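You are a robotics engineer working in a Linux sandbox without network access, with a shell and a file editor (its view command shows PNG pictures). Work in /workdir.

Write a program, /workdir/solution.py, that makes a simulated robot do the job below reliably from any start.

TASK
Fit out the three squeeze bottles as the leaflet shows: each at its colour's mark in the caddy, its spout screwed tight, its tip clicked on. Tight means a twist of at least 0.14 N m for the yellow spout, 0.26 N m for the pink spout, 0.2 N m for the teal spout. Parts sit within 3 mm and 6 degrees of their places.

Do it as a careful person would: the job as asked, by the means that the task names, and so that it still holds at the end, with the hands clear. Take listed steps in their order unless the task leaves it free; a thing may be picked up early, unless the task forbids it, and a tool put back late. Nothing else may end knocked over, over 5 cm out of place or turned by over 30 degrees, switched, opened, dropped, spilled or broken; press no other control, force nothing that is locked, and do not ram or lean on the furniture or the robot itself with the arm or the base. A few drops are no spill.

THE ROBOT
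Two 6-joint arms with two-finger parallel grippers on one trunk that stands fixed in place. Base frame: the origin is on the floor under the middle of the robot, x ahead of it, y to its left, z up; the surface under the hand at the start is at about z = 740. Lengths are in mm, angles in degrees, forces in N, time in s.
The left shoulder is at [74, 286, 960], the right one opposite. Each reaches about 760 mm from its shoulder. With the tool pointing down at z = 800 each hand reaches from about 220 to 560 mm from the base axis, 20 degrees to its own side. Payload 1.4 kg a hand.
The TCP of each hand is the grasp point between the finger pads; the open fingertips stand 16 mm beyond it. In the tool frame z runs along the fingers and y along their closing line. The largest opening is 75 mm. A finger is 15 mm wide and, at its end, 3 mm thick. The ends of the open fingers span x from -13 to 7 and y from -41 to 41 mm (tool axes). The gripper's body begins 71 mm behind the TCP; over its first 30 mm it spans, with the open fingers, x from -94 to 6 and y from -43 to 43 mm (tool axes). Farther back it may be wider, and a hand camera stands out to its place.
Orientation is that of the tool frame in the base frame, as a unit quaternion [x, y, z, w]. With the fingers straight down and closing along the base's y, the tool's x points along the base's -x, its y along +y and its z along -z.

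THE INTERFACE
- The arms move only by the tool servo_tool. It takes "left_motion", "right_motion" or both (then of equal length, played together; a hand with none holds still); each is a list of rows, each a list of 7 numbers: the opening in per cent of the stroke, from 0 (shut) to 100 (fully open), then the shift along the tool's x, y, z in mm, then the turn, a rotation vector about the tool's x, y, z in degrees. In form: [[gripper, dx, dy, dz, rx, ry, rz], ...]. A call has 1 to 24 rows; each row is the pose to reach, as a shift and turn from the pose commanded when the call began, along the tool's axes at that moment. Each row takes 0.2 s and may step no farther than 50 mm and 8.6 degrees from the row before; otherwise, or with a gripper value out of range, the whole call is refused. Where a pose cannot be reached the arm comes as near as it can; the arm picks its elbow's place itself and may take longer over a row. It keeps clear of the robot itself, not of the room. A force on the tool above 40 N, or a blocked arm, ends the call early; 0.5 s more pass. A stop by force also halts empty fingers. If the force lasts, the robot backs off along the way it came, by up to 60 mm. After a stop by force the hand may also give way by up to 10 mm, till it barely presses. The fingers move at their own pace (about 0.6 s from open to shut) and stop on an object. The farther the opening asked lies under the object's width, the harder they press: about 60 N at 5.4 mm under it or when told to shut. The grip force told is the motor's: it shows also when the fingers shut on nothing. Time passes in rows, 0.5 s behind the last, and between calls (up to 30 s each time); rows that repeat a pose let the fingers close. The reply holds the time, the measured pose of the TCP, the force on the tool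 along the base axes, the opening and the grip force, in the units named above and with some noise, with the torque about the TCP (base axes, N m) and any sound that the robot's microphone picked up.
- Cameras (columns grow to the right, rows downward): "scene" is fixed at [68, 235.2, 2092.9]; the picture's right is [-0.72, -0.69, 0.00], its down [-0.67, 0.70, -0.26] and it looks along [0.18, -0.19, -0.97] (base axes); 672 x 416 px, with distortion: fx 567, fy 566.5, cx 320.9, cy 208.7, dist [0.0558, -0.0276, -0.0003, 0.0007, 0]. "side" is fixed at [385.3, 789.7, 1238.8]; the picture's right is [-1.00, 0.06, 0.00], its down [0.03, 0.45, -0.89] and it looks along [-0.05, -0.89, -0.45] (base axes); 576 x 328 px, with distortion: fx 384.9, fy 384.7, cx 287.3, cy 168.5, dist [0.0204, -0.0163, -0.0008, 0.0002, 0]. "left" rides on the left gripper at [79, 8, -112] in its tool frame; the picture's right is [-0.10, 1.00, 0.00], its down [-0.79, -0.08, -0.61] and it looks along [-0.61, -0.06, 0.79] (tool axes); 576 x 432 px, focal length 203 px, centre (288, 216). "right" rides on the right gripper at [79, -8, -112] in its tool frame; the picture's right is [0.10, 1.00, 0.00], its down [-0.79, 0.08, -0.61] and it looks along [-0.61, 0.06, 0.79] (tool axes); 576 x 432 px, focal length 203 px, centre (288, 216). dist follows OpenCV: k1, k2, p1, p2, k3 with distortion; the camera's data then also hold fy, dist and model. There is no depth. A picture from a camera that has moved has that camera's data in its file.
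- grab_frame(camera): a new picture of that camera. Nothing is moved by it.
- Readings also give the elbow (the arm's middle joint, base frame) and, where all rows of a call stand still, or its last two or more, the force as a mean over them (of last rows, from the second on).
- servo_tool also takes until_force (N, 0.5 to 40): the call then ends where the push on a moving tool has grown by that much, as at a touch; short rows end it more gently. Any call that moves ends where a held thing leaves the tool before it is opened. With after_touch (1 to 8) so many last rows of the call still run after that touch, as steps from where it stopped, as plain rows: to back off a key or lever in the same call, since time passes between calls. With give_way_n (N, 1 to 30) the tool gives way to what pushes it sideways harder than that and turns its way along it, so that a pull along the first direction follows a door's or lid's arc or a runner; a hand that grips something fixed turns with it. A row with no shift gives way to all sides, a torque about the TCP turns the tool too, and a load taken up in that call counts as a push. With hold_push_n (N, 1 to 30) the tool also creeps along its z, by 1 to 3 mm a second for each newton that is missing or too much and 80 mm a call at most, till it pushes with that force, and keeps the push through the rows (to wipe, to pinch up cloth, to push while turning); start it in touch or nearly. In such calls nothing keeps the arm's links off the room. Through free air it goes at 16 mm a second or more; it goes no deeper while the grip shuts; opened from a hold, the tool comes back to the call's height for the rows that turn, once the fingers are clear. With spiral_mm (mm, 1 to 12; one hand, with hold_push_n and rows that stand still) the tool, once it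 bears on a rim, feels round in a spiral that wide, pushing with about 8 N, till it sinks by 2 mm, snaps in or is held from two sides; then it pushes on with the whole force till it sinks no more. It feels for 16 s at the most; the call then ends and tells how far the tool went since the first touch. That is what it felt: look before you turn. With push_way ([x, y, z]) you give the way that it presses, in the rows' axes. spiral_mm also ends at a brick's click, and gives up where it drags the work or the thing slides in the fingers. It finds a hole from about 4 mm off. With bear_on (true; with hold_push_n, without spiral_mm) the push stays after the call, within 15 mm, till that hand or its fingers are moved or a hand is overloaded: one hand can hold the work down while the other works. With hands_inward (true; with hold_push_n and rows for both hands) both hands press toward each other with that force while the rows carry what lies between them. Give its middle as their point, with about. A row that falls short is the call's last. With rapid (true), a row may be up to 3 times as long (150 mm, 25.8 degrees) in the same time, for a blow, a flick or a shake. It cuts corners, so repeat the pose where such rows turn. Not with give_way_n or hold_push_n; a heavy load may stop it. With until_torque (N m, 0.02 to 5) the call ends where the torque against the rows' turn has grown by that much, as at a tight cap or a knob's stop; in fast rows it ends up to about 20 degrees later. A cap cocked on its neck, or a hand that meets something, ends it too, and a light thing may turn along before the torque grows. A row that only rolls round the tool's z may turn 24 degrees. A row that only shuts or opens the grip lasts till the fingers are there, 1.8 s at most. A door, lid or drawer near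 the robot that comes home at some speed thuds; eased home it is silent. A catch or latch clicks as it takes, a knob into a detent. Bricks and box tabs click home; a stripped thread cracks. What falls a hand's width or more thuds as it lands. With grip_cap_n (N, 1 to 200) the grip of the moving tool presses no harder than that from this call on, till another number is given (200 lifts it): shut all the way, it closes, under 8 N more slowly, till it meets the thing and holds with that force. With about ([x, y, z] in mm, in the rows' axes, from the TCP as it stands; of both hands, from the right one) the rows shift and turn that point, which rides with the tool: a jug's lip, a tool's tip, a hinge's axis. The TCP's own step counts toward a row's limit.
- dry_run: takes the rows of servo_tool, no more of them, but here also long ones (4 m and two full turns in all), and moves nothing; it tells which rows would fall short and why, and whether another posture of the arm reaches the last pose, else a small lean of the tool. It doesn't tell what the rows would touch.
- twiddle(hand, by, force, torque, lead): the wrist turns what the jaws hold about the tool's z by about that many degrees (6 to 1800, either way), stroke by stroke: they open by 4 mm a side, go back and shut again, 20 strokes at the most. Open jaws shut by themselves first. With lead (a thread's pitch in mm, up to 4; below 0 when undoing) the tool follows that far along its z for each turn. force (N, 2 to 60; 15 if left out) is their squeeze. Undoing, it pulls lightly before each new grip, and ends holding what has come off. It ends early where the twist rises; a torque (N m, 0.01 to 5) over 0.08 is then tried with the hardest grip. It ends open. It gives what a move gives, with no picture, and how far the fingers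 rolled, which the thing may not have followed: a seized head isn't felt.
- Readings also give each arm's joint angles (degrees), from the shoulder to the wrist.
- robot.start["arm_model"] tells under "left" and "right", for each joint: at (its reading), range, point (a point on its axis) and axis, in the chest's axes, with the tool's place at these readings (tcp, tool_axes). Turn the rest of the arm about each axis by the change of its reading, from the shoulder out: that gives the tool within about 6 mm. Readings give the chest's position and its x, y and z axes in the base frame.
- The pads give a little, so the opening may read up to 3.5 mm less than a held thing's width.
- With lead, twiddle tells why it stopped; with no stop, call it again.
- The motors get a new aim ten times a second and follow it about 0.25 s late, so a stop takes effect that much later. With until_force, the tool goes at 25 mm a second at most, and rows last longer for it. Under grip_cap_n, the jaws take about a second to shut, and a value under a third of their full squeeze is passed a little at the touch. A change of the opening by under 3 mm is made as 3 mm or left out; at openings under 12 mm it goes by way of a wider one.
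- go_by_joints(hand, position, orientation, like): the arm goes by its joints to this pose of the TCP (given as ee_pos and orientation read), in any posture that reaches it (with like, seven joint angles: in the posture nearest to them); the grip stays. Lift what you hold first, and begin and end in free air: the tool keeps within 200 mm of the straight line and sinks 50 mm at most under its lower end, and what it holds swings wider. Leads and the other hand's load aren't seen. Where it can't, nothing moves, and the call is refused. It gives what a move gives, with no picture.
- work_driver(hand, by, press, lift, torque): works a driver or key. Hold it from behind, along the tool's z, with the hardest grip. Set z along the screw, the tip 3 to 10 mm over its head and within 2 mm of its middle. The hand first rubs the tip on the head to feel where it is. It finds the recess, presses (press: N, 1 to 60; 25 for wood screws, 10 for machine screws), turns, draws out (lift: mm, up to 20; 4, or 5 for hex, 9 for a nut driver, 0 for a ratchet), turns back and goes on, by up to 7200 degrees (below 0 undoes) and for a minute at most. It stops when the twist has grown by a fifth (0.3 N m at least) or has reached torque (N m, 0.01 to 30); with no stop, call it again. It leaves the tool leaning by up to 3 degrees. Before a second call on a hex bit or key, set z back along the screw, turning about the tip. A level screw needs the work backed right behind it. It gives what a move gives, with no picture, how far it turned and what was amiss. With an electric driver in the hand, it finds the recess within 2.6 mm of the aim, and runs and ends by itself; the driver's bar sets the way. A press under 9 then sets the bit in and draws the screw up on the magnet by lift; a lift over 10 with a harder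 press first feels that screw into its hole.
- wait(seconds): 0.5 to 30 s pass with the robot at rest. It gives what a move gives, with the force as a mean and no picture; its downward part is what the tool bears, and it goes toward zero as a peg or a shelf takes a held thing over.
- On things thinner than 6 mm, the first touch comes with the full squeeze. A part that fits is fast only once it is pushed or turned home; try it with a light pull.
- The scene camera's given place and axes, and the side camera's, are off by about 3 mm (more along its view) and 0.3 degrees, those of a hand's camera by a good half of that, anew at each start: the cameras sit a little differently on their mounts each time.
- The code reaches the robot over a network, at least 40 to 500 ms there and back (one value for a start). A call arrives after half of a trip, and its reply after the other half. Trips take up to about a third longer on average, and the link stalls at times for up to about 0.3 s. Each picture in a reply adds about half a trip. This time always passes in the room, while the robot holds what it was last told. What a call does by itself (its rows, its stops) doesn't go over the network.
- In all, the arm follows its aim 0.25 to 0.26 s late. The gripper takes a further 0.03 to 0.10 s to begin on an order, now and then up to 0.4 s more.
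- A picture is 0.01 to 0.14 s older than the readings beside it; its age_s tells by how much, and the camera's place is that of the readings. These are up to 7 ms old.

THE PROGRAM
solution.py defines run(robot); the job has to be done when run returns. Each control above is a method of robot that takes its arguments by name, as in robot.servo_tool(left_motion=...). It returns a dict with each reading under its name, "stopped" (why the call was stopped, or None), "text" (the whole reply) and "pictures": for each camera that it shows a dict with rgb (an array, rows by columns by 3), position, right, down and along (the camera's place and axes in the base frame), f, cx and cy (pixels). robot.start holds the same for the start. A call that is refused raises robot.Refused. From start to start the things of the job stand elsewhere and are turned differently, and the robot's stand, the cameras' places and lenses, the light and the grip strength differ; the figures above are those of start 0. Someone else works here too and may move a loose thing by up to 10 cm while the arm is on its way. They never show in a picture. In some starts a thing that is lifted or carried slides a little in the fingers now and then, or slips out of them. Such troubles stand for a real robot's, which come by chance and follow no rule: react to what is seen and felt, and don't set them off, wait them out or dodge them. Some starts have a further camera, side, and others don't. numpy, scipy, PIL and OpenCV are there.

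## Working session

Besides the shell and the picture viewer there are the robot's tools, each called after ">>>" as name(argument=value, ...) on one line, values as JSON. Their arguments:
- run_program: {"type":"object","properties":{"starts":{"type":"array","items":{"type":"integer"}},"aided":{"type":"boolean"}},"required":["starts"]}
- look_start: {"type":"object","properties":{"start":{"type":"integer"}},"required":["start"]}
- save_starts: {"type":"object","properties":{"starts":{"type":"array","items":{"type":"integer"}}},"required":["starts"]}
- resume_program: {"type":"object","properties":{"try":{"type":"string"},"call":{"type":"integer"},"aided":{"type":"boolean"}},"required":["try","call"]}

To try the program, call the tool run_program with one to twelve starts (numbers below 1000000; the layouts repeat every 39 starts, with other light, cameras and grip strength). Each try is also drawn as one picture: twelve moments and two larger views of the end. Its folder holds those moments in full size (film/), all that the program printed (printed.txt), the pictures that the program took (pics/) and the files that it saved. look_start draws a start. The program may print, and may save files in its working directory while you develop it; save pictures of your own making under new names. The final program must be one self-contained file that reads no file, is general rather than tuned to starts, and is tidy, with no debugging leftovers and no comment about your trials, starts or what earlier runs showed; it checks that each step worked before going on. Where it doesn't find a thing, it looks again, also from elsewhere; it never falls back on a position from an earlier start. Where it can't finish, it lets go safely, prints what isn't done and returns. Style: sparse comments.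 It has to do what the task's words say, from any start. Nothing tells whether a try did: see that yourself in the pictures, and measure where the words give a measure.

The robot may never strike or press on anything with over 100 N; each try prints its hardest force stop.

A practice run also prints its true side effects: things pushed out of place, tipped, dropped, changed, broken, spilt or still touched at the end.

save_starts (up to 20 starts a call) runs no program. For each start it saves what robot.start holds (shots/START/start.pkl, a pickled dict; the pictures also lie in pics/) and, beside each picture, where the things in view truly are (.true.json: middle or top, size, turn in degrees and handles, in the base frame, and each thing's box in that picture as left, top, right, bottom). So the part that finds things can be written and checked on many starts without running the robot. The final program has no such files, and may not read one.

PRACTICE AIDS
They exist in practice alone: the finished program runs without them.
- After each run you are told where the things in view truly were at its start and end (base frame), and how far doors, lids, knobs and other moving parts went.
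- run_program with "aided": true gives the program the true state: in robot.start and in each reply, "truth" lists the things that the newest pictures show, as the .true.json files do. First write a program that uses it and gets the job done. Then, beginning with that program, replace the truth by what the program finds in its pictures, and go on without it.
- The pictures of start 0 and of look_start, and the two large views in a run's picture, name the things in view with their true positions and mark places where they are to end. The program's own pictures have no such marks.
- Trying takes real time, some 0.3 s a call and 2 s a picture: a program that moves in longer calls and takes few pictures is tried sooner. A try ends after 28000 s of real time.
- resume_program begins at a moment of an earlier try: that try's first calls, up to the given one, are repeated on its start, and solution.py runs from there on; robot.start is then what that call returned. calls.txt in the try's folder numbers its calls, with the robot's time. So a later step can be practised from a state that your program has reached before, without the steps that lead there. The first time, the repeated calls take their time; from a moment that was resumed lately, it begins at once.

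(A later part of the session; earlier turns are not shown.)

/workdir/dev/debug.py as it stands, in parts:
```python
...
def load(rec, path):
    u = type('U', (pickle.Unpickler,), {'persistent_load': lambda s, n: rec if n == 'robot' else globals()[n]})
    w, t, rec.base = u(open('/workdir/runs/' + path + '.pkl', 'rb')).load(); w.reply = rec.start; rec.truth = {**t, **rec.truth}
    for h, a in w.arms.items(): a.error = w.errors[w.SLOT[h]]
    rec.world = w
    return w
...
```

```bash
cd /workdir/dev; cat src/j_handle.py src/k_fit.py
```

```text
# ---------------------------------------------------------------- taking and setting down

def go(world, arm, T):
    """Brings a hand to a pose; the other one makes way if it must."""
    a, other = arm.solve(T), world.other(arm)
    if leeway(a) < 0:
        raise Trouble(f'the {arm.hand} hand does not reach')
    if norm(other.tool()[:3, 3] - T[:3, 3]) < 330:
        other.park()
    if not arm.travel(a):
        raise Trouble(f'no free way for the {arm.hand} arm')


def view(world, part, point, headings, leans):
    """A picture of a point on a part from close by, looking along the first heading that is free; or None."""
    options = []
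    for (rank, heading), lean, arm in itertools.product(enumerate(headings), leans, world.arms.values()):
        T = pose(attitude(heading, lean), point) @ pose(np.eye(3), [14, 0, -36])
        a = arm.solve(T)
        if not arm.engaged and leeway(a) > 4:
            options.append((rank / 2 + leans.index(lean) / 2 + norm(a - arm.joints) / 3, arm, T))
    for _, arm, T in sorted(options, key=lambda o: o[0]):
        sight = world.distance(np.linspace(point, apply(T, arm.camera[:3, 3]), 60), (part,))
        if world.gap(arm, arm.solve(T), opening=60) > 9 and sight.min() > 1.5 and sight[6:].min() > 5:
            arm.opening = 60.0
            go(world, arm, T)
            return world.look(arm)
    return None


def measure_loose(world, shot, part, reaches=(7, 4, 2.5, 1.5, 1.5)):
    """Measures where a loose part lies, there or close by; forgets it if it is gone."""
    def fitted(T, reaches):
        T, share = fit_part(part, T, [shot], world.resting(part, T, 5, world.rest_tilt(part, T)), reaches, 0.1)
        return T, share, overlap(shot, part, T)

    if showing(shot, part, part.T)[0] < 0.25:
        return
    T, share, covered = fitted(part.T, reaches)
    note('loose', part, share, confirmed([shot], part, T), covered, T[:3, 3] - part.T[:3, 3], angle(T[:3, 2], part.axis))
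    if share < 0.4:
        other = fitted(nearby(shot, part, (3, 7, 12, 18)), (4, 2.5, 1.5, 1.5))
        if other[2] > max(0.8, covered + 0.1):
            T, share, covered = other
            note('  nearby', share, covered, T[:3, 3] - part.T[:3, 3])
    if not (share > 0.4 or share > 0.2 and confirmed([shot], part, T) > 0.35 or share + covered / 2 > (0.6 if on_end(T) else 0.42)):
        part.forget()
        raise Trouble(f'the {part} is not where it was')
    part.T = T


def squared(G, height):
    """A part's pose in the tool's axes, as the closed fingers force it: midway between them and along their faces."""
    axis = unit(G[:3, 2] * [1, 0, 1])
    return pose(rot(cross(G[:3, 2], axis)) @ G[:3, :3], apply(G, UP * height) * [1, 0, 1] - height * axis)


def measure_held(world, shot):
    """Measures how the part sits in the fingers, where it may have slid."""
    arm = shot.arm
    part, tool = arm.held, shot.T @ inv(arm.camera)
    grip = UP * HANDLING[part.shape].grips[0][0]
    before = squared(arm.grasp, grip[2])
    point = apply(before, grip)
    sight = unit((point - arm.camera[:3, 3]) * [1, 0, 1])
    play = 0.6 if part.shape is TIP else 1.2

    def fitted(mm, reaches):
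        def prior(T):
            G = inv(tool) @ T
            shift, turn = apply(G, grip) - point, G[:3, 2] - before[:3, 2]
            return np.r_[shift / [mm, 0.6, mm], shift @ sight / (mm / 8), turn / rad([play * mm, 0.5, play * mm])]

        T, share = fit_part(part, tool @ before, [shot], prior, reaches, 0.05)
        return overlap(shot, part, T) + share / 10 - mm / 150, T

    score, T = max(fitted(1.5, (3, 2, 1.5, 1.5)), fitted(4.0, (7, 4, 2.5, 1.5, 1.5)), key=lambda fit: fit[0])
    G = inv(tool) @ T
    note('held', part, score, score, apply(G, grip) - point, np.degrees(cross(before[:3, 2], G[:3, 2])))
    arm.grasp, part.T = G, arm.tool() @ G


def as_held(arm):
    """The grasp that a hand has in fact."""
    axis, height = arm.grasp[:3, 2], HANDLING[arm.held.shape].grips[0][0]
    x, _, z = apply(arm.grasp, UP * height)
    return Grasp(arm, arm.held.shape, -np.degrees(np.arctan2(axis[0], -axis[2])), (height, x, z))


def hollowness(shot, tip, end):
    """How much darker the middle of a tip's end is than the ring around it, as the logarithm of their ratio."""
    shifts = np.linspace(-1.2, 1.2, 5)
    face = grid(shifts, shifts, [end])[:, None] + np.vstack([circle(8) * 1.2, circle(24) * 4.3])
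    light = np.log(shot.sample(shot.project(apply(tip.T, face))).sum(2) + 40)
    return (np.percentile(light[:, 8:], 30, axis=1) - light[:, :8].mean(1)).max()


def judge_ends(shot, tip):
    """Weighs whether the end that faces the camera is the open one, and turns the tip's frame round if need be."""
    end, sign = (0, -1) if (shot.eye - tip.middle) @ tip.axis < 0 else (TIP.length, 1)
    if sign * unit(shot.eye - tip.point(end)) @ tip.axis > 0.3:
        hole = hollowness(shot, tip, end) - (0.3 if on_end(tip.T) else 0.25)
        tip.evidence -= sign * max(hole, hole / 2)
        note('end', tip, end, hole, tip.evidence, tip.tilt, snapshot(shot, tip.point(end)))
    if tip.evidence < 0:
        tip.T, tip.evidence = tip.T @ pose(ry(np.pi), UP * TIP.length), -tip.evidence


def find_open_end(world, tip):
    """Looks at a tip's ends from close by; the open one has a dark hole."""
    for way in sorted((tip.axis, -tip.axis), key=lambda way: way[0] - 3 * way[2]):
        if way[2] > -0.5 and tip.evidence < 0.12:
            headings = range(0, 360, 30) if on_end(tip.T) else bearing(-way) + np.array([0, 20, -20, 35, -35])
            shot = view(world, tip, tip.middle + way * TIP.length / 2, headings, (-10, 0, -20) if way[2] > 0.5 else (22, 10, 34))
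            if shot:
                measure_loose(world, shot, tip)
                judge_ends(shot, tip)
    tip.ends_known = True


def close_in(world, arm, sight, point, approach):
    """Brings the open fingers onto a thing; sight takes a picture and gives the tool's pose for the grip."""
    go(world, arm, backed(sight(None), approach))
    tool = sight(world.look(arm))
    if norm(cross(tool[:3, 3] - arm.tool()[:3, 3], tool[:3, 2])) > 4:
        arm.line(backed(tool, approach), 8)
        tool = sight(world.look(arm))
    arm.line(backed(tool, 14), 8)
    tool = sight(world.look(arm))
    arm.settle(backed(tool, 14), 1.5, point, tool[:3, 2], 0.3, tries=2)
    arm.line(tool, 5)
    return arm.settle(tool, 0.9, point, tries=4)


def take(world, part, grasp, tool):
    arm, how, on_part = grasp.arm, HANDLING[part.shape], inv(part.T) @ tool

    def room(clear, shift):
        return room_at(world, arm, [part.T @ shifted(on_part, shift * on_part[:3, 1])], (part,), grasp.width + 2 * clear, 0.5)

    clear, shift = max(itertools.product((3, 5, 8, 11), (0, 1.5, -1.5, 3, -3)),
                       key=lambda o: min(room(*o), ROOM) + min(o[0] - abs(o[1]), 3) / 2 + o[0] / 50 - abs(o[1]) / 20)
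    arm.opening, least = min(grasp.width + 2 * clear, 75), min(room(clear, shift) - 2, 0.5)

    def sight(shot):
        if shot:
            measure_loose(world, shot, part)
            if room(clear, shift) < least:
                raise Shifted(f'the {part} lies otherwise than it seemed')
        T = part.T @ shifted(on_part, shift * on_part[:3, 1])
        if part.shape is not TIP or on_end(part.T):
            return T
        P = apply(T, hand_points(arm.hand, arm.opening))
        return lifted(T, -np.clip((P[:, 2] - world.floor(P)).min() + 0.3, 0, 3.5))

    miss = close_in(world, arm, sight, grasp.point, how.approach)
    before = inv(arm.tool()) @ part.T
    width = arm.grip(0, grip_cap_n=how.squeeze)
    note('gripped', part, miss, width, arm.reading('gripper_force'))
    if not grasp.width - 5 < width < grasp.width + 3:
        arm.release(grasp.width + 2 * clear, how.approach)
        part.forget()
        raise Trouble(f'the grip missed the {part}')
    arm.held, arm.grasp = part, squared(before, grasp.height)
    arm.line(lifted(arm.tool(), 25), 8, partly=True)
    shot = world.look(arm)
    measure_held(world, shot)
    if part.shape is TIP and abs(arm.grasp[0, 2]) > 0.7:
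        judge_ends(shot, part)
        arm.grasp = inv(arm.tool()) @ part.T


def tool_for(arm, goal, near):
    """The tool's pose, close to a planned one, that brings the held part's foot and axis to the goal."""
    T = near @ arm.grasp
    return pose(rot(cross(T[:3, 2], goal[:3, 2])) @ T[:3, :3], goal[:3, 3]) @ inv(arm.grasp)


def grounded(world, arm, tool):
    """A tool's pose, raised or lowered till the held thing or the hand just meets the ground."""
    P = apply(tool, np.vstack([apply(arm.grasp, arm.held.shape.cloud), hand_points(arm.hand, arm.width + 8)]))
    return lifted(tool, -(P[:, 2] - world.floor(P)).min())


def set_down(world, grasp, tool):
    arm, part = grasp.arm, grasp.arm.held
    planned = tool @ inv(grasp.on_part)
    go(world, arm, lifted(tool, 22))
    measure_held(world, world.look(arm))
    corrected = grounded(world, arm, tool_for(arm, planned, tool))
    tool = corrected if room_at(world, arm, [corrected], (part, 'floor'), arm.width + 8, 1.0) > 2 else grounded(world, arm, tool)
    arm.line(tool, 5)
    miss = arm.settle(tool, 1.0, grasp.point, tries=3)
    note('down', part, miss, apply(part.T, part.shape.cloud)[:, 2].min(), part.tilt)
    releases = HANDLING[part.shape].releases
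    rest = min(releases, key=lambda rest: np.abs(np.subtract(releases[rest], part.tilt)).min())
    arm.held, part.T = None, laid(world, part.shape, part.middle[:2], direction(rest, bearing(part.axis)))
    arm.release(grasp.width + 9, HANDLING[part.shape].approach)
    measure_loose(world, world.look(arm), part, (12, 8, 4, 2.5, 1.5))


def move_caddy(world, arm, G, end):
    arm.opening = CADDY_OPENING
    miss = close_in(world, arm, lambda shot: world.places['caddy'] @ G, CADDY_PAD, 35)
    width = arm.grip(0, grip_cap_n=50)
    note('caddy gripped', miss, width)
    if not 9 < width < 30:
        arm.release(CADDY_OPENING, 35)
        raise Trouble('the grip missed the caddy')
    arm.held, arm.grasp, world.places['caddy'] = Part('', Caddy), inv(G), None
    try:
        arm.line(lifted(arm.tool(), CADDY_LIFT), 6, partly=True)
        go(world, arm, lifted(end @ G, CADDY_LIFT))
        world.look(arm)
        arm.line(lifted(end @ G, 8), 6)
        arm.settle(lifted(end @ G, 8), 2.0, CADDY_PAD, tries=2)
    finally:
        lower_caddy(world, arm)
    shot = world.look(arm, reach=12)
    note('caddy moved', shot.found, world.places['caddy'][:3, 3] - end[:3, 3], bearing(world.places['caddy'][:3, 0]) - bearing(end[:3, 0]))


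def lower_caddy(world, arm):
    try:
        if arm.width > 5:
            arm.line(lifted(grounded(world, arm, arm.tool()), -2), 4, partly=True)
            arm.bear(2, 3, 0)
            note('caddy down', arm.held.T[:3, 3], arm.reading('wrist_force'))
    finally:
        T, arm.held = arm.held.T, None
        foot = world.floor(T[None, :3, 3])[0]
        world.set_place('caddy', pose(rz(rad(bearing(T[:3, 0]))), [*T[:2, 3], foot + CADDY_HALF[2]]), np.array([6, 6, 0, 0, 0, rad(5)]))
        arm.release(CADDY_OPENING, 40)


# ---------------------------------------------------------------- fitting

THREAD, TWIST_MARGIN = 500, 0.21
PRESSING_GRIP, PRESSING_OPENING, PUSHES = (12, 0, 9), 24.0, (7, 13, 17, 21, 25, 29)
ASIDES = [(0, 0), (0, 0), (1.3, 0), (-1.3, 0), (0, 1.2), (0, -1.2), (2.6, 0), (-2.6, 0)]


def fit_upright(shot, part, start):
    """Fits a part that stands upright at a known height."""
    return fit_part(part, start, [shot], lambda T: np.r_[(T[:3, 3] - start[:3, 3]) / [2, 2, 0.1], T[:2, 2] / 0.004], (5, 3, 2, 1.5), 0.1)


def measure_fitted(world, shot, colour):
    """Measures where a bottle and its spout stand; what is on them goes along, and if they are far off, the caddy too."""
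    stack = [part for part in (world.parts[colour, shape] for shape in HANDLING) if part.on_caddy is not None]
    for i, part in enumerate(stack[:2]):
        if showing(shot, part, part.T)[0] < 0.25:
            continue
        T, share = fit_upright(shot, part, part.T)
        if share < 0.25:
            T, share = max((T, share), fit_upright(shot, part, nearby(shot, part, (3, 7, 12))), key=lambda fit: fit[1])
        shift = (T[:3, 3] - part.T[:3, 3]) * [1, 1, 0]
        note('fitted', part, share, confirmed([shot], part, T), shift)
        if share > 0.2 and norm((T[:3, 3] - seat_of(world, part)[:3, 3])[:2]) < 4:
            for each in stack[i:]:
                world.fix(each, shifted(each.T, shift))
        elif share > 0.4:
            world.shift_caddy(shift)
            note('caddy shifted', shift)
        world.note_solids(shot)


def lookouts(world, holder, tool):
    """Two postures of the free arm from which its camera sees the held part and the one under it from different sides."""
    arm, part, found = world.other(holder), holder.held, []
    bodies = [holder.body(), holder.body(holder.solve(tool))]
    ways = sorted((far / 200 + abs(slope - 18) / 60 + abs(skew) / 150 + dip / 200, far, slope, skew, dip)
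                  for far, slope, skew, dip in itertools.product((160, 200, 250, 320), (8, 18, 30, 42), (0, 20, -20, 38, -38), (0, 18)))
    for heading in range(0, 360, 15):
        for cost, far, slope, skew, dip in ways:
            R = attitude(heading + skew, 52 - slope + dip)
            T = pose(R, part.point(0) - far * direction(90 + slope, heading) - R @ arm.camera[:3, 3])
            a = arm.solve(T)
            if leeway(a) > 4 and all(world.gap(arm, a, opening=75, beside=body) > 22 for body in bodies):
                shot = world.foresee(arm, T)
                seen = min(in_view(shot, each, *outline(shot, each.shape, each.T)[:2]).mean() for each in (part, world.under(part)))
                if seen > 0.15:
                    found.append((cost + 0.5 / seen, heading, a))
                    break
    pairs = [(p[0] + q[0] + 2 / (abs(np.sin(rad(p[1] - q[1]))) + 0.01) + norm(p[2] - q[2]) / 4, p, q)
             for p, q in itertools.combinations(found, 2)]
    for cost, p, q in sorted(pairs, key=lambda pair: pair[0])[:6]:
        if arm.route(arm.joints, p[2], 7) and arm.route(p[2], q[2], 7):
            note('lookouts', cost, p[:2], q[:2], [f[1] for f in found], desc(arm.tool(p[2])), desc(arm.tool(q[2])))
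            return [p[2], q[2]]
    note('few lookouts', len(found))
    return list(itertools.islice((a for _, _, a in sorted(found, key=lambda f: f[0])[:4] if arm.route(arm.joints, a, 7)), 1))


def measure_over(world, holder, postures):
    """Measures the held part against the one under it, in pictures of both hands."""
    part, arm = holder.held, world.other(holder)
    under, shots = world.under(part), [world.look(holder)]
    measure_held(world, shots[0])
    if part.shape is BOTTLE:
        return
    for a in sorted(postures, key=lambda a: norm(a - arm.joints)):
        arm.opening = 75.0
        if np.abs(a - arm.joints).max() < rad(5) or arm.travel(a):
            shots.append(world.look(arm))
    for shot in shots:
        sight = unit(under.middle - shot.eye)
        T, share = fit_part(under, under.T, [shot], lambda T: np.r_[(T[:3, 3] - under.T[:3, 3]) @ np.c_[np.eye(3) / 3, sight / 0.3],
                                                                    T[:2, 2] / 0.004], (6, 4, 2, 1.5), 0.05)
        note('  under', share, T[:3, 3] - under.T[:3, 3])
        shot.T = shifted(shot.T, under.T[:3, 3] - T[:3, 3])
        world.note_solids(shot)
    old = part.T
    T, share = fit_part(part, old, shots, lambda T: np.r_[(T[:3, 3] - old[:3, 3]) / 3, (T[:3, 2] - old[:3, 2]) / 0.06],
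                        (6, 4, 2.5, 1.5, 1.5), [1.0] + [0.05] * len(shots[1:]) if shots[1:] else 0.05)
    note('  over', share, T[:3, 3] - old[:3, 3], angle(T[:3, 2], old[:3, 2]), 'tilt', angle(T[:3, 2], UP), T[:3, 3] - under.T[:3, 3], truth(part), truth(under), 'call', len(REC[0].log))
    if share > 0.2:
        holder.grasp, part.T = inv(holder.tool()) @ T, T
    world.last_shots = [s.T for s in shots]


def at_rim(arm, tool, seat, slant, out, depth):
    """The tool's pose with the held part slanted toward the arm's side, so far out and with its low edge so deep."""
    side = unit(cross(UP, seat[:3, 3] - arm_base(arm.hand))) * np.sign(slant)
    height = HANDLING[arm.held.shape].entry + SPOUT_BORE * np.sin(rad(abs(slant))) - depth
    return tool_for(arm, pose(rot(cross(UP, side) * rad(abs(slant))), seat[:3, 3] + side * out + UP * height), tool)


def best_slant(world, arm, tool):
    """A spout has little play on its neck: it is hooked over it at a slant, where the arm can do that."""
    part, seat = arm.held, seat_of(world, arm.held)
    for size in (16, 11) if part.shape is SPOUT else ():
        rooms = {slant: min(room_at(world, arm, [at_rim(arm, tool, seat, slant, out, depth) for out, depth in ((3, -9), (-4, 6))],
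                                    (part, world.under(part)), arm.width, 3.0), 12)
                        + leeway(arm.solve(at_rim(arm, tool, seat, slant, 0, 0))) / 10 for slant in (size, -size)}
        if max(rooms.values()) > 3:
            return max(rooms, key=rooms.get)
    return 0


def nudge(arm, joint, way, mm):
    """Moves the held part's foot so far along a way by one joint alone, which friction cannot lead astray."""
    step = np.eye(6)[joint] * mm / (arm.levers(arm.joints, arm.grasp[:3, 3])[:3, joint] @ way)
    arm.follow([arm.joints + step * share for share in np.linspace(0, 1, int(abs(mm) / 2.5) + 2)[1:]], rest=2, learn=False)


def line_up(world, arm, tool, postures, slant, aside):
    """Brings the held part over the rim, so that the shoulder alone lowers it to where it goes in; gives that pose."""
    part = arm.held
    for _ in range(4):
        measure_over(world, arm, postures)
        foot, seat = arm.grasp[:3, 3], shifted(seat_of(world, part), [*aside, 0])
        goal = at_rim(arm, tool, seat, slant, 3, 2 if slant else 0)
        swing = unit(arm.levers(arm.joints, foot)[:3, 1])
        over = shifted(goal, swing * 7 / swing[2])
        off, askew = norm(apply(over, foot) - part.point(0)), angle(over[:3, :3] @ arm.grasp[:3, 2], part.axis)
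        if askew > 2.5 or off > 6:
            arm.line(over, 5, partly=True)
        miss = arm.settle(over, 0.8 if slant else 0.4, foot, swing, 0.15)
        note('  off', off, askew, miss)
        if off < (9 if slant else 4) and askew < 6 and miss < (1.3 if slant else 0.8):
            break
    return goal


def holds_fast(world, arm, part, rise):
    """Lifts a gripped part off its place; if the one under it comes along, lowers both again and tells so."""
    start = arm.tool()
    arm.line(lifted(start, rise), 4, partly=True)
    if part.shape is BOTTLE:
        return False
    under = world.under(part)
    raised = shifted(under.T, arm.tool()[:3, 3] - start[:3, 3])
    shots = [world.locate(world.snap(each)) for each in world.arms.values()]
    gains = [overlap(shot, under, raised) - overlap(shot, under, under.T) for shot in shots if showing(shot, under, under.T)[0] > 0.1]
    note('pulled', np.array(gains) * 10, truth(under), truth(part))
    if sum(gains) < 0.05:
        return False
    arm.line(start, 4, partly=True)
    return True


def dip_onto(world, arm, tool, postures, slant, aside):
    """One try at putting the held part on; tells whether it went down."""
    part, entry = arm.held, HANDLING[arm.held.shape].entry
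    goal = line_up(world, arm, tool, postures, slant, aside)
    seat = shifted(seat_of(world, part), [*aside, 0])
    above = lambda: part.T[2, 3] - seat[2, 3]
    astray = lambda: norm((part.T[:3, 3] - seat[:3, 3])[:2])
    rim = (goal @ arm.grasp)[2, 3] - seat[2, 3]
    if slant:
        for _ in range(3):
            if above() > rim:
                nudge(arm, 1, -UP, above() - rim + 1)
        note('  hooked', above() - rim, (part.T[:3, 3] - seat[:3, 3])[:2], truth(part), truth(world.under(part)))
        nudge(arm, 0, -unit(part.axis * [1, 1, 0]), 7)
        note('  swept', above() - rim, (part.T[:3, 3] - seat[:3, 3])[:2], truth(part), truth(world.under(part)))
        nudge(arm, 1, -UP, 3)
        arm.line(at_rim(arm, tool, seat, np.sign(slant) * 0.1, -1.5, entry + 1), 2, partly=True)
    elif part.shape is BOTTLE:
        nudge(arm, 1, -UP, above() - rim + 3)
        for height in 17, 0.5:
            if astray() < 4.5:
                arm.line(lifted(arm.tool(), height - above()), 4, partly=True)
    else:
        nudge(arm, 1, -UP, above() + 1)
    if 1.5 < above() < entry - 1 and astray() < 6:
        arm.bear(2, 3, 0)
    note('  dipped', above(), (part.T[:3, 3] - seat[:3, 3])[:2])
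    world.loosen('caddy', 1.5, 1)
    if postures:
        measure_over(world, arm, [world.other(arm).joints])
        seat = seat_of(world, part)
    note('put', part, 'slant', slant, 'left', above(), (part.T[:3, 3] - seat[:3, 3])[:2], truth(part), truth(world.under(part)))
    return above() < 0.5 * entry and astray() < 5 or holds_fast(world, arm, part, max(entry + 7 - above(), 9))


def put_on(world, grasp, tool):
    """Puts the held part in its place, and tries again where it comes to rest on the rim."""
    arm, part = grasp.arm, grasp.arm.held
    go(world, arm, lifted(tool, HANDLING[part.shape].entry + 12))
    slant = best_slant(world, arm, tool)
    if slant:
        arm.line(at_rim(arm, tool, seat_of(world, part), slant, 3, -9), 5, partly=True)
    postures = [] if part.shape is BOTTLE else lookouts(world, arm, tool)
    if not any(dip_onto(world, arm, tool, postures, slant, aside) for aside in ASIDES):
        raise Trouble(f'the {part} does not go on')


def leave(world, grasp):
    """Lets go of a part that is in its place."""
    arm, part = grasp.arm, grasp.arm.held
    arm.held = None
    world.fix(part, seat_of(world, part))
    arm.release(grasp.width + 9, HANDLING[part.shape].approach)
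    shot = world.look(arm)
    measure_fitted(world, shot, part.colour)
    note('left', part, confirmed([shot], part, part.T), truth(part))


def turned(arm, T, part, degrees, step=7.0):
    """Joint angles for turning the tool from T clockwise about a part's axis."""
    S = pose(np.eye(3), part.T[:3, 3] - T[:3, 1] * local(T, part.T[:3, 3])[1])
    path = [arm.solve(S @ pose(rz(-rad(d)), [0, 0, 0]) @ inv(S) @ T) for d in np.linspace(0, degrees, int(abs(degrees) / step) + 2)]
    return list(itertools.takewhile(lambda a: leeway(a) > 0, path))


def reach_for(world, grasp, part, heading, opening, approach):
    """Brings the open fingers around a part that is in the caddy."""
    def sight(shot):
        if shot:
            measure_fitted(world, shot, part.colour)
        return grasp.tool(plumb(part), heading)

    grasp.arm.opening = opening
    return close_in(world, grasp.arm, sight, grasp.point, approach)


def grip_fitted(grasp, part, force):
    width = grasp.arm.grip(0, grip_cap_n=force)
    grasp.arm.steadies = part
    if not grasp.width - 5 < width < grasp.width + 3:
        raise Trouble(f'the grip missed the {part}')


def turn_back(stroke, spout, heading):
    """Opens the fingers and turns them from a heading back to the stroke's start."""
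    arm = stroke.grasp.arm
    arm.grip(TURNING_OPENING)
    tools = [stroke.grasp.tool(plumb(spout), h) for h in np.linspace(heading, stroke.start, int((stroke.start - heading) / 8) + 2)]
    arm.follow([a for a in map(arm.solve, tools[1:]) if leeway(a) > 0])
    return arm.settle(tools[-1], 1.5, stroke.grasp.point, tries=2)


def spin_on(world, spout):
    """Turns a spout down its thread; pressed into its hole, the bottle stays put till the spout seats."""
    stroke = min(filter(None, (best_stroke(world, arm, spout) for arm in world.arms.values())), key=lambda s: s.cost, default=None)
    if not stroke:
        raise Trouble(f'no hand can turn the {spout}')
    arm, bottle = stroke.grasp.arm, world.under(spout)
    note('stroke', arm.hand, stroke.grasp.lean, stroke.start, stroke.span)
    reach_for(world, stroke.grasp, spout, stroke.start, TURNING_OPENING, HANDLING[SPOUT].approach)
    while True:
        grip_fitted(stroke.grasp, spout, 45)
        path = turned(arm, arm.tool(), spout, stroke.span)
        arm.follow(path[:1] * 2 + path, rest=2, learn=False, press=np.minimum(np.arange(1, len(path) + 3) * 4, 10))
        arm.bear(5, 0)
        spout.turn += stroke.span
        world.fix(spout, lifted(bottle.T, max(HANDLING[SPOUT].seat - spout.turn / 120, HANDLING[SPOUT].home)))
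        note('spun', spout.turn, arm.width, apply(arm.tool(), stroke.grasp.point) - spout.point(stroke.grasp.height))
        if spout.turn >= THREAD:
            break
        turn_back(stroke, spout, stroke.start - stroke.span)
    arm.release(TURNING_OPENING, HANDLING[SPOUT].approach)
    world.loosen('caddy', 3, 2)
    measure_fitted(world, world.look(arm), spout.colour)
    note('spun on', truth(spout), truth(bottle))


def twist_felt(world):
    """The twist about the upright that both hands feel."""
    return min(abs(arm.reading('ft_torque')[2]) for arm in world.arms.values())


def tighten(world, spout):
    """One hand holds the bottle while the other turns the spout, till both feel well over its twist."""
    slack, pairing = 0.0, best_pairing(world, spout.colour)
    if not pairing:
        slack, pairing = 2.5, best_pairing(world, spout.colour, 2.5)
    if not pairing:
        raise Trouble(f'the hands cannot both get at the {spout}')
    bottle, stroke, goal = world.under(spout), pairing.stroke, TWIST[spout.colour] + TWIST_MARGIN
    holder, arm = pairing.grasp.arm, stroke.grasp.arm
    note('PAIR', spout.colour, slack, pairing.cost, holder.hand, pairing.heading, pairing.grasp.lean, stroke.grasp.lean, stroke.start, stroke.span)
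    reach_for(world, pairing.grasp, bottle, pairing.heading, HOLD_OPENING - 2 * slack, HOLD_APPROACH)
    grip_fitted(pairing.grasp, bottle, 35)
    reach_for(world, stroke.grasp, spout, stroke.start, TURNING_OPENING - 2 * slack, HANDLING[SPOUT].approach)
    for _ in range(int(THREAD / stroke.span) + 3):
        grip_fitted(stroke.grasp, spout, 60)
        path, twist = turned(arm, arm.tool(), spout, stroke.span, 3.0), 0.0
        while path and twist < goal:
            count = int((goal - twist) / 0.07) + 1
            arm.follow(path[:count], rest=2, learn=False)
            path, twist = path[count:], twist_felt(world)
            note('  twist', twist, arm.reading('ft_torque')[2], holder.reading('ft_torque')[2], len(path))
        arm.bear(0)
        if twist >= goal:
            break
        turn_back(stroke, spout, stroke.start - stroke.span)
    arm.release(TURNING_OPENING - 2 * slack, HANDLING[SPOUT].approach)
    arm.park()
    holder.release(HOLD_OPENING - 2 * slack, HOLD_APPROACH)
    world.loosen('caddy', 3, 2)
    shot = world.look(holder)
    measure_fitted(world, shot, spout.colour)
    T, share = fit_part(spout, spout.T, [shot], lambda T: np.r_[(T[:3, 3] - spout.T[:3, 3]) / [0.5, 0.5, 6], T[:2, 2] / 0.02],
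                        (8, 5, 3, 2, 1.5), 0.05)
    note('tightened', twist, share, T[2, 3] - spout.T[2, 3], truth(spout), truth(bottle))
    if twist < goal or share > 0.3 and T[2, 3] - spout.T[2, 3] > 3:
        spout.turn = 0.0
        raise Trouble(f'the {spout} does not come tight')


def best_press(world, tip):
    """The grasp and tool's pose by which a tip is best pushed home, or None."""
    options = []
    for arm, lean in itertools.product(world.arms.values(), (0, 10, 20, 30, 40)):
        grasp = Grasp(arm, TIP, lean, PRESSING_GRIP)
        found = best_tool(world, grasp, tip, plumb(tip), range(0, 360, 10), 5, -6.0, 5.0)
        if found:
            options.append((found[0] + lean / 30, grasp, bearing(found[1][:3, 1]) - 90))
    return min(options, key=lambda o: o[0], default=None)


def click_on(world, tip):
    """Grips a tip from above and pushes harder and harder till it snaps in; one that will not is taken off again."""
    press = best_press(world, tip)
    if not press:
        raise Trouble(f'no hand can push the {tip} home')
    _, grasp, heading = press
    arm = grasp.arm
    reach_for(world, grasp, tip, heading, PRESSING_OPENING, HANDLING[TIP].approach)
    grip_fitted(grasp, tip, 60)
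    note('PRESS', arm.hand, grasp.lean, heading, truth(tip), truth(world.under(tip)))
    for push in PUSHES:
        arm.bear(push - 3, push)
        if tip.snapped:
            break
    arm.bear(push / 2, 0)
    note('pressed', push, tip.snapped, truth(tip), truth(world.under(tip)))
    hold = inv(arm.tool()) @ tip.T
    if not (tip.snapped or holds_fast(world, arm, tip, 13)):
        tip.forget()
        arm.held, arm.grasp, arm.steadies, tip.T = tip, hold, None, arm.tool() @ hold
        raise Trouble(f'the {tip} does not click on')
    arm.release(PRESSING_OPENING, HANDLING[TIP].approach)
    world.fix(tip, home_of(world, tip))
```

```bash
cd /workdir/dev; cat src/l_run.py; cat fake.py; cat n.sh
```

```text
# ---------------------------------------------------------------- the job

ROUNDS = 14


def carry_out(planner, move, onward):
    world, part = planner.world, planner.part
    part.moves += 1
    part.failed.append(move.grasp)
    describe(world, part, move, move.last)
    try:
        take(world, part, move.grasp, move.pick)
    except Shifted:
        note('SHIFTED', part)
        return
    planned, move = move, planner.amended(move, as_held(move.grasp.arm), onward)
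    if not move:
        raise Trouble(f'the {part} has swung in the fingers')
    if move is not planned: describe(world, part, move._replace(pick=planned.pick), move.last)
    if move.last:
        put_on(world, move.grasp, move.place)
        leave(world, move.grasp)
    else:
        set_down(world, move.grasp, move.place)
    part.failed.pop()


def teeters(world, part):
    """Tells whether a part lies on the board's very edge, where a jolt could send it rolling."""
    belly = part.point(part.shape.sections[0][-1, 0] / 2)
    beyond = (np.abs(local(world.places['board'], belly)) - BOARD_HALF)[:2].max()
    return abs(part.tilt - 90) < 15 and abs(beyond) < 3 and belly[2] - part.shape.radius > BOARD_TOP - 3


def clear_away(world, station):
    """Sets aside what teeters, and then what is in the way at a station."""
    world.reserved = station.reserved()
    for part in sorted(world.loose(), key=lambda part: not teeters(world, part)) * 2:
        if part.moves < 4 and station.covers(part) or part.moves < 2 and (teeters(world, part) or station.in_the_way(part)):
            if not part.ends_known:
                find_open_end(world, part)
            planner, onward = Planner(world, part), station.planner(part)
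            move = planner.way_out(onward)
            if move:
                carry_out(planner, move, onward)


def make_room(world):
    """Chooses where the caddy is worked at, clears what is in the way there and brings the caddy."""
    for _ in range(4):
        station = world.station = world.station or choose_station(world)
        clear_away(world, station)
        if station.reached:
            return
        world.station = None
        carry = not any(map(station.covers, world.loose())) and best_carry(world, station.C)
        if carry:
            move_caddy(world, *carry[1:])
    raise Trouble('the caddy cannot be brought to where both hands can work')


def advance(world, waiting):
    """Makes one move with one of these parts."""
    for part in sorted(waiting, key=lambda part: part.moves // 3):
        if part.T is None or part.moves > 8:
            continue
        if not part.ends_known:
            find_open_end(world, part)
        planner = Planner(world, part)
        move = planner.next_move()
        if move:
            return carry_out(planner, move, planner)
    raise Trouble(f'no way to take the {waiting[0]}')


def work(world):
    """Goes on with the job from where it stands, in the leaflet's order."""
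    if not world.marks_read:
        raise Trouble('the marks on the caddy cannot be read')
    make_room(world)
    for shape, finish in (BOTTLE, None), (SPOUT, tighten), (TIP, click_on):
        stage_mark(world, shape)
        parts = [part for part in world.parts.values() if part.shape is shape and not part.done]
        while waiting := [part for part in parts if part.on_caddy is None]:
            advance(world, waiting)
        for part in parts:
            if shape is SPOUT and part.turn < THREAD:
                spin_on(world, part)
            if finish and not part.snapped:
                finish(world, part)
            part.done = True


def put_away(world, arm):
    """Sets down what a hand holds, at rest if there is a way, else as it lies in the fingers."""
    part = arm.held
    if supported(world, part) and norm(part.point(0) - seat_of(world, part)[:3, 3]) < 12:
        if part.shape is BOTTLE or holds_fast(world, arm, part, 12):
            return leave(world, as_held(arm))
    arm.line(lifted(arm.tool(), 20), 6, partly=True)
    move = Planner(world, part).detour([Move(0.0, as_held(arm))], None)
    if move:
        return set_down(world, move.grasp, move.place)
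    for lean, spot, heading in itertools.product((0, 20, -20), free_spots(world, part, [arm.hand], 8), range(-90, 91, 30)):
        tool = grounded(world, arm, pose(attitude(heading, lean), np.r_[spot, TABLE]))
        if room_at(world, arm, (tool, lifted(tool, 25)), (part, 'floor'), arm.width + 8) > ROOM:
            go(world, arm, lifted(tool, 25))
            arm.line(tool, 5)
            arm.held = None
            part.forget()
            return arm.release(arm.width + 10, 50)
    raise Trouble(f'no place to set the {part} down')


def let_go(world):
    """Frees both hands, the upper one first."""
    for arm in sorted(world.arms.values(), key=lambda arm: -arm.tool()[2, 3]):
        if arm.held and arm.grip(0) > 4:
            put_away(world, arm)
        elif arm.held or arm.steadies:
            if arm.held:
                arm.held.forget()
            arm.held = None
            arm.release(arm.width + 12, 45)
        elif world.gap(arm, arm.joints) < 15:
            arm.line(backed(arm.tool(), 40), 7, partly=True)


def run(robot):
    world = World(robot)
    for _ in range(ROUNDS):
        try:
            let_go(world)
            survey(world)
            if all(part.done for part in world.parts.values()):
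                break
            work(world)
        except Trouble as trouble:
            print('Trouble:', trouble)
            trouble_mark(world, trouble)
    for step in (lambda: let_go(world)), *[arm.park for arm in world.arms.values()]:
        try:
            step()
        except Trouble as trouble:
            print('Trouble:', trouble)
    undone = [str(part) for part in world.parts.values() if not part.done]
    print('Not done: ' + ', '.join(undone) if undone else 'All three bottles are fitted out.')
"""Offline check of planning: perfect arms, no pictures."""
import build,pickle,sys,time,json,glob,types;exec(build.source());exec(open('/workdir/dev/debug.py').read())
def scene(k,seed):
    rng=np.random.default_rng(seed*100+k)
    th={t['name']:t for f in glob.glob(f'/workdir/shots/{k}/pics/*.true.json') for t in json.load(open(f))['things']}
    R=types.SimpleNamespace(start=pickle.load(open(f'/workdir/shots/{k}/start.pkl','rb')))
    w=World(R);b,c=th['bottle board'],th['bottle caddy'];l=th.get('bottle leaflet')
    w.places['board']=pose(rz(rad(b['yaw'])),[*b['centre'][:2],744.5])
    w.places['leaflet']=pose(rz(rad(l['yaw'])),[*l['centre'][:2],740])@pose(np.eye(3),[0,-63,0]) if l else pose(rz(rad(-90)),[b['centre'][0]+240,b['centre'][1],740])
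    w.places['caddy']=pose(rot(np.array([0,rad(c['tilt']),0]))@rz(rad(c['yaw'])),c['centre'])
    for (col,sh),p in w.parts.items():
        t=th[str(p).replace('bottle','squeeze bottle')];best=None
        for i in range(40):
            ax=direction(t['tilt'],rng.uniform(0,360) if not(sh is BOTTLE and 20<t['tilt']<80) else 0);T=pose(frame(ax),t['centre']-ax*sh.length/2)
            if t['tilt'] in(0,90,88,92,118,180): T=laid(w,sh,np.array(t['centre'][:2]),direction(min(sh.rests,key=lambda r:abs(r-t['tilt'])),bearing(ax)))
            g=w.distance(apply(T,sh.cloud),(p,'leaflet')).min()
            if not best or g>best[0]: best=g,T
            if g>-.5: break
        p.T=best[1]
    for a in w.arms.values():
        a.a=a.joints;a.w=75.;a.error[:6]=rad(rng.normal(0,1.2,6));a.error[6:9]=rng.normal(0,4,3)
    return w,rng
def follow(s,path,rest=3,learn=True,press=0):
    w=s.world;o=w.other(s);w.rows+=len(path)+rest+3
    if not s.held: s.w=s.w if s.steadies else s.opening
    for a in path:
        g=w.gap(s,a,(s.held,s.steadies,'floor',*(['caddy'] if s.opening==CADDY_OPENING else [])),s.w,beside=o.body())
        if g<-.5 and not s.steadies and not s.held: note('HIT',s.hand,g,sys._getframe(2).f_code.co_name);break
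    s.a=path[-1];w.update_parts()
def grip(s,opening,**k):
    s.opening=opening;s.w=opening;w=s.world;w.rows+=8
    if not opening:
        P=apply(s.tool(),[PAD_MIDDLE]);p=min((p for p in w.parts.values()),key=lambda p:p.shape.distance(local(p.T,P))[0])
        s.w=2*p.shape.radius-1 if p.shape.distance(local(p.T,P))[0]<0 else 16
    return s.w
Arm.follow,Arm.grip=follow,grip
Arm.joints=property(lambda s:getattr(s,'a',None) if hasattr(s,'a') else ik(s.hand,s.read()));Arm.width=property(lambda s:getattr(s,'w',75.))
def look(w,arm,**k):
    w.pics+=1;T=arm.tool()@arm.camera;return types.SimpleNamespace(arm=arm,T=T,eye=T[:3,3],found={'caddy':(1,1)})
World.look=look
measure_loose=measure_held=measure_fitted=lambda *a,**k:None
showing=lambda *a:(1,1)
World.snap=lambda *a:None
def measure_over(w,holder,postures):
    arm=w.other(holder);arm.opening=75.;w.pics+=3
    if holder.held.shape is not BOTTLE and not postures: note('HIT no lookouts',holder.held)
    if len(postures)==1 and postures[0] is not arm.joints: note('HIT one lookout',holder.held)
    for a in postures: arm.travel(a)
judge_ends=lambda *a:None
fit_part=lambda p,T,*a:(T,1.)
holds_fast=lambda *a:True
confirmed=lambda *a:1.
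twist_felt=lambda w:1.
force=lambda a:np.zeros(3)
stage_mark=lambda *a:None
def job(w):
    w.marks_read=True;w.reply=dict(w.reply);work(w)
if __name__=='__main__':
    seed=int(sys.argv[1])
    for k in map(int,sys.argv[2:]):
        w,rng=scene(k,seed);w.rows=w.pics=0;NOTES.clear();t0=time.time();res='ok'
        try: job(w)
        except Trouble as e: res='FAIL '+str(e)
        mv=[n.split() for n in NOTES if n.startswith('MOVE')]
        print(k,res,'cpu %d rows %d pics %d'%(time.time()-t0,w.rows,w.pics),w.station and (w.station.C[:3,3].astype(int),round(bearing(w.station.C[:3,0])),round(w.station.cost,1)),
              ' '.join(m[1][0]+m[2][0]+(m[4][0].upper()+m[5] if m[3]=='last' else '') for m in mv),[n for n in NOTES if n.startswith('HIT')][:3],flush=True)
        open(f'/workdir/dev/out/f{seed}_{k}.txt','w').write('\n'.join(NOTES))
#!/bin/bash
# n.sh RUN [from-pattern] [lines] ; X = further lines to leave out
f=/workdir/runs/$1/notes.txt
grep -v "^   cand\|^station\|^  File\|^    \|^Trace\|^  shares\|^  check\|^  caddy check\|^SURVEY\|^DUMP${X:+\|$X}" $f | sed 's/np.float64//g; s/np.int64//g; s/  */ /g; s/\[ /[/g; s/ \]/]/g; s/\.0,/,/g; s/\.0\]/]/g; s/\. / /g; s/\.\]/]/g; s/yellow /y/g; s/pink /p/g; s/teal /t/g' | if [ -n "$2" ]; then grep -m1 -A${3:-20} "$2"; else tail -n ${3:-12}; fi | cut -c1-${W:-170}
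```

```bash
cd /workdir; grep -n "^station\|caddy moved\|caddy gripped\|TROUBLE\|caddy down\|SURVEY\|PAIR" runs/028_start34/notes.txt | cut -c1-220 | head -90; python - <<'E'
import json,glob
for k in (34,):
    th={t['name']:t for f in glob.glob(f'/workdir/shots/{k}/pics/*.true.json') for t in json.load(open(f))['things']}
    for n in ('bottle board','bottle caddy'): print(th[n])
E
```

```text
59:SURVEY [] pink bottle: 0.56 [-1.2  1.   0.2] t0/0 | yellow bottle: 0.68 [-1.2  0.1  0.2] t0/0 | teal bottle: 0.59 [-1.1  0.3  0.4] t0/0 | pink spout: 0.74 [ 0.9 -0.8 -0.7] t90/90 | yellow spout: 0.70 [ 2.2 -0.5 -0.3] 
60:station [490. -25.] -22.00 6.97 4.72 3.54
61:station [490. -55.] -22.00 6.99 inf False
62:station [490. -40.] -30.00 7.05 inf False
63:station [490. -70.] -30.00 7.27 inf False
64:station [490. -40.] -15.00 7.40 inf False
65:station [490. -10.] -30.00 7.50 inf False
66:station [490. -85.] -22.00 7.52 inf False
67:station [490.   5.] -22.00 7.69 6.26 3.53
68:station [490. -70.] -15.00 7.71 inf False
69:station [490.  70.] 22.00 7.75 inf False
70:station [490. -10.] -15.00 7.82 6.52 3.61
93:caddy gripped 1.62 21.40
94:caddy down [486.6 -29.9 774.5] [-1.5  0.4  1.4]
95:caddy moved {'board': (np.int64(54), np.int64(65)), 'caddy': (np.int64(131), np.int64(238))} [-5.8 -6.9 -0. ] -2.29
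96:station [490. -40.] -22.00 4.42 inf False
97:station [490. -55.] -30.00 4.61 inf False
98:station [490. -70.] -22.00 4.80 inf False
99:station [480. -25.] -30.00 4.85 6.16 1.28
100:station [490. -55.] -15.00 4.88 inf False
101:station [490. -25.] -15.00 4.99 inf False
102:station [490. -10.] -22.00 5.43 inf False
103:station [490. -85.] -30.00 5.46 inf False
104:station [490. -85.] -15.00 5.97 inf False
105:station [490.  25.] 22.00 6.03 4.68 2.05
106:station [490.   5.] -30.00 6.07 inf False
107:station [490.  10.] 15.00 6.08 inf False
108:station [460. -25.] -70.00 6.12 inf False
109:station [ 490. -100.] -22.00 6.13 inf False
110:station [490.   5.] -15.00 6.29 6.89 1.66
111:caddy gripped 0.77 15.60
112:caddy down [478.4 -29.1 768.3] [-4.9 -1.9 -1. ]
113:caddy moved {'board': (np.int64(129), np.int64(138)), 'caddy': (np.int64(136), np.int64(200))} [ 0.1 -4.3 -0. ] -2.34
114:station [490. -40.] -22.00 4.43 inf False
115:station [490. -55.] -30.00 4.62 inf False
116:station [480. -25.] -30.00 4.80 6.16 1.20
117:station [490. -70.] -22.00 4.80 inf False
118:station [490. -55.] -15.00 4.88 inf False
119:station [490. -25.] -15.00 4.98 inf False
120:station [490. -10.] -22.00 5.41 inf False
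121:station [490. -85.] -30.00 5.46 inf False
122:station [490. -85.] -15.00 5.97 inf False
123:station [490.  25.] 22.00 6.00 4.72 2.13
124:station [490.  10.] 15.00 6.05 inf False
125:station [490.   5.] -30.00 6.05 inf False
126:station [460. -25.] -70.00 6.09 inf False
127:station [ 490. -100.] -22.00 6.14 inf False
128:station [490.   5.] -15.00 6.25 6.88 1.58
129:caddy gripped 0.80 16.00
130:caddy down [483.3 -30.1 771.1] [-5.  -2.5 -0.9]
131:caddy moved {'board': (np.int64(119), np.int64(130)), 'caddy': (np.int64(139), np.int64(202))} [ 4.2 -4.9 -0. ] -7.56
132:station [490. -40.] -22.00 4.40 inf False
133:station [490. -55.] -30.00 4.60 inf False
134:station [490. -70.] -22.00 4.79 inf False
135:station [480. -25.] -30.00 4.79 6.16 1.24
136:station [490. -55.] -15.00 4.86 inf False
137:station [490. -25.] -15.00 4.95 inf False
138:station [490. -10.] -22.00 5.40 inf False
139:station [490. -85.] -30.00 5.45 inf False
140:station [490. -85.] -15.00 5.95 inf False
141:station [490.  25.] 22.00 5.99 4.72 2.19
142:station [490.  10.] 15.00 6.04 inf False
143:station [490.   5.] -30.00 6.04 inf False
144:station [460. -25.] -70.00 6.10 inf False
145:station [ 490. -100.] -22.00 6.13 inf False
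146:station [490.   5.] -15.00 6.24 6.88 1.61
147:caddy gripped 0.12 15.60
148:caddy down [481.4 -29.3 769.3] [ 1.4  1.6 -0.5]
149:caddy moved {'board': (np.int64(126), np.int64(134)), 'caddy': (np.int64(140), np.int64(202))} [ 2.3 -5.4 -0. ] -5.27
150:TROUBLE the caddy cannot be brought to where both hands can work call 153 work
161:SURVEY [] pink bottle: 0.56 [-1.1  0.7  0.1] t0/0 | yellow bottle: 0.68 [-1.5  0.   0.4] t0/0 | teal bottle: 0.59 [-1.9  0.1  0.5] t0/0 | pink spout: 0.74 [ 0.9 -0.7 -0.5] t90/90 | yellow spout: 0.70 [ 2.  -0.5 -0.1]
162:station [490. -40.] -22.00 4.42 inf False
163:station [490. -55.] -30.00 4.61 inf False
164:station [480. -25.] -30.00 4.79 6.16 1.21
165:station [490. -70.] -22.00 4.80 inf False
166:station [490. -55.] -15.00 4.87 inf False
167:station [490. -25.] -15.00 4.96 inf False
168:station [490. -10.] -22.00 5.39 inf False
169:station [490. -85.] -30.00 5.48 inf False
170:station [490. -85.] -15.00 5.96 inf False
171:station [490.  25.] 22.00 5.98 4.72 2.16
172:station [490.  10.] 15.00 6.04 inf False
173:station [490.   5.] -30.00 6.05 inf False
174:station [460. -25.] -70.00 6.11 5.81 1.68
175:caddy gripped 0.64 16.00
176:caddy down [478.6 -27.  768.4] [-2.9 -1.7 -0.7]
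177:caddy moved {'board': (np.int64(132), np.int64(142)), 'caddy': (np.int64(133), np.int64(200))} [-1.3 -1.6 -0. ] 3.76
337:PAIR pink 0.00 6.98 left 70 -62 36 92.89 40.00
362:PAIR yellow 0.00 4.10 left 70 -62 8 -10.43 60.00
391:PAIR teal 0.00 7.45 right 280 -62 36 -57.30 20.00
{'name': 'bottle board', 'centre': [513.0, -96.0, 744.0], 'size': [560.0, 200.0, 9.0], 'yaw': -92.0, 'tilt': 0, 'foot_top_z': [740.0, 749.0], 'box': [0, 202, 204, 270]}
{'name': 'bottle caddy', 'centre': [621.0, -92.0, 766.0], 'size': [200.0, 72.0, 36.0], 'yaw': -94.0, 'tilt': 12, 'foot_top_z': [740.0, 791.0], 'box': [58, 264, 154, 291]}
```

```bash
cd /workdir; python - <<'E'
import json,glob
for k in range(39):
    th={t['name']:t for f in glob.glob(f'/workdir/shots/{k}/pics/*.true.json') for t in json.load(open(f))['things']}
    b,c=th['bottle board'],th['bottle caddy']
    print(k,[round(x) for x in b['centre'][:2]],round(b['yaw']),'|',[round(x) for x in c['centre']],round(c['yaw']),c['tilt'])
E
for d in runs/028_*; do echo $d $(grep -c "caddy moved" $d/notes.txt) $(grep "caddy moved" $d/notes.txt | sed 's/.*} //' | tr '\n' ';'); done
```

```text
0 [365, -40] -90 | [400, -40, 767] -90 0
1 [415, 60] -90 | [511, 56, 767] 70 0
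2 [465, 60] -90 | [500, 60, 767] -90 0
3 [465, 60] -90 | [520, 58, 767] 127 0
4 [364, -100] -91 | [443, -59, 767] 99 0
5 [415, -40] -90 | [451, -12, 767] -86 0
6 [363, 103] -91 | [457, 125, 767] 116 0
7 [356, 88] -95 | [390, 85, 767] -95 0
8 [415, -40] -90 | [468, -70, 767] -76 0
9 [453, 42] -89 | [488, 43, 767] -89 0
10 [365, 10] -90 | [435, 40, 767] -3 0
11 [365, -40] -90 | [400, -40, 767] -90 0
12 [465, -40] -90 | [500, -40, 767] -90 0
13 [360, -7] -88 | [408, -10, 767] -72 0
14 [404, 69] -88 | [439, 70, 767] -88 0
15 [365, 60] -90 | [422, 51, 767] -89 0
16 [416, 6] -92 | [473, -15, 767] 132 0
17 [362, 111] -89 | [397, 112, 767] -89 0
18 [465, -40] -90 | [500, -40, 767] -90 0
19 [415, 60] -90 | [450, 60, 767] -90 0
20 [415, -40] -90 | [450, -40, 767] -90 0
21 [408, -72] -91 | [474, -92, 767] -80 0
22 [362, 54] -90 | [397, 53, 767] -90 0
23 [415, 60] -90 | [450, 60, 767] -90 0
24 [415, 60] -90 | [476, 18, 767] 71 0
25 [363, -51] -91 | [432, 5, 767] -5 0
26 [458, -37] -92 | [491, -27, 767] -4 0
27 [366, 62] -91 | [401, 62, 767] -91 0
28 [365, -90] -90 | [400, -90, 767] -90 0
29 [417, 8] -91 | [485, 14, 767] 62 0
30 [455, -46] -88 | [490, -45, 767] -88 0
31 [365, 110] -90 | [473, 151, 766] 108 7
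32 [360, 15] -92 | [395, 13, 767] -92 0
33 [421, 114] -90 | [473, 158, 767] 96 0
34 [513, -96] -92 | [621, -92, 766] -94 12
35 [415, 10] -90 | [450, 10, 767] -90 0
36 [465, -40] -90 | [498, -4, 767] -176 0
37 [414, 36] -91 | [523, 44, 766] 99 9
38 [415, 10] -90 | [485, 33, 767] 87 0
runs/028_start0 1 [-2.7 -1.8 -0. ] 1.78;
runs/028_start1 1 [ 5.3 5.7 -0. ] 7.58;
runs/028_start10 1 [-4.5 3.5 0. ] -0.66;
runs/028_start11 1 [-1.1 0.6 0. ] -0.46;
runs/028_start15 1 [-1.6 2. 0. ] 2.60;
runs/028_start24 1 [ 4.2 4.4 -0. ] 7.64;
runs/028_start34 5 [-5.8 -6.9 -0. ] -2.29;[ 0.1 -4.3 -0. ] -2.34;[ 4.2 -4.9 -0. ] -7.56;[ 2.3 -5.4 -0. ] -5.27;[-1.3 -1.6 -0. ] 3.76;
runs/028_start4 1 [-0.9 -0.8 0. ] -0.23;
runs/028_start5 1 [2.1 0.5 0. ] 3.63;
runs/028_start6 1 [ 3.7 -1.1 0. ] 1.09;
runs/028_start8 1 [-2.3 -3.4 -0. ] -0.59;
runs/028_start9 1 [-2.4 3.1 -0. ] -0.56;
```

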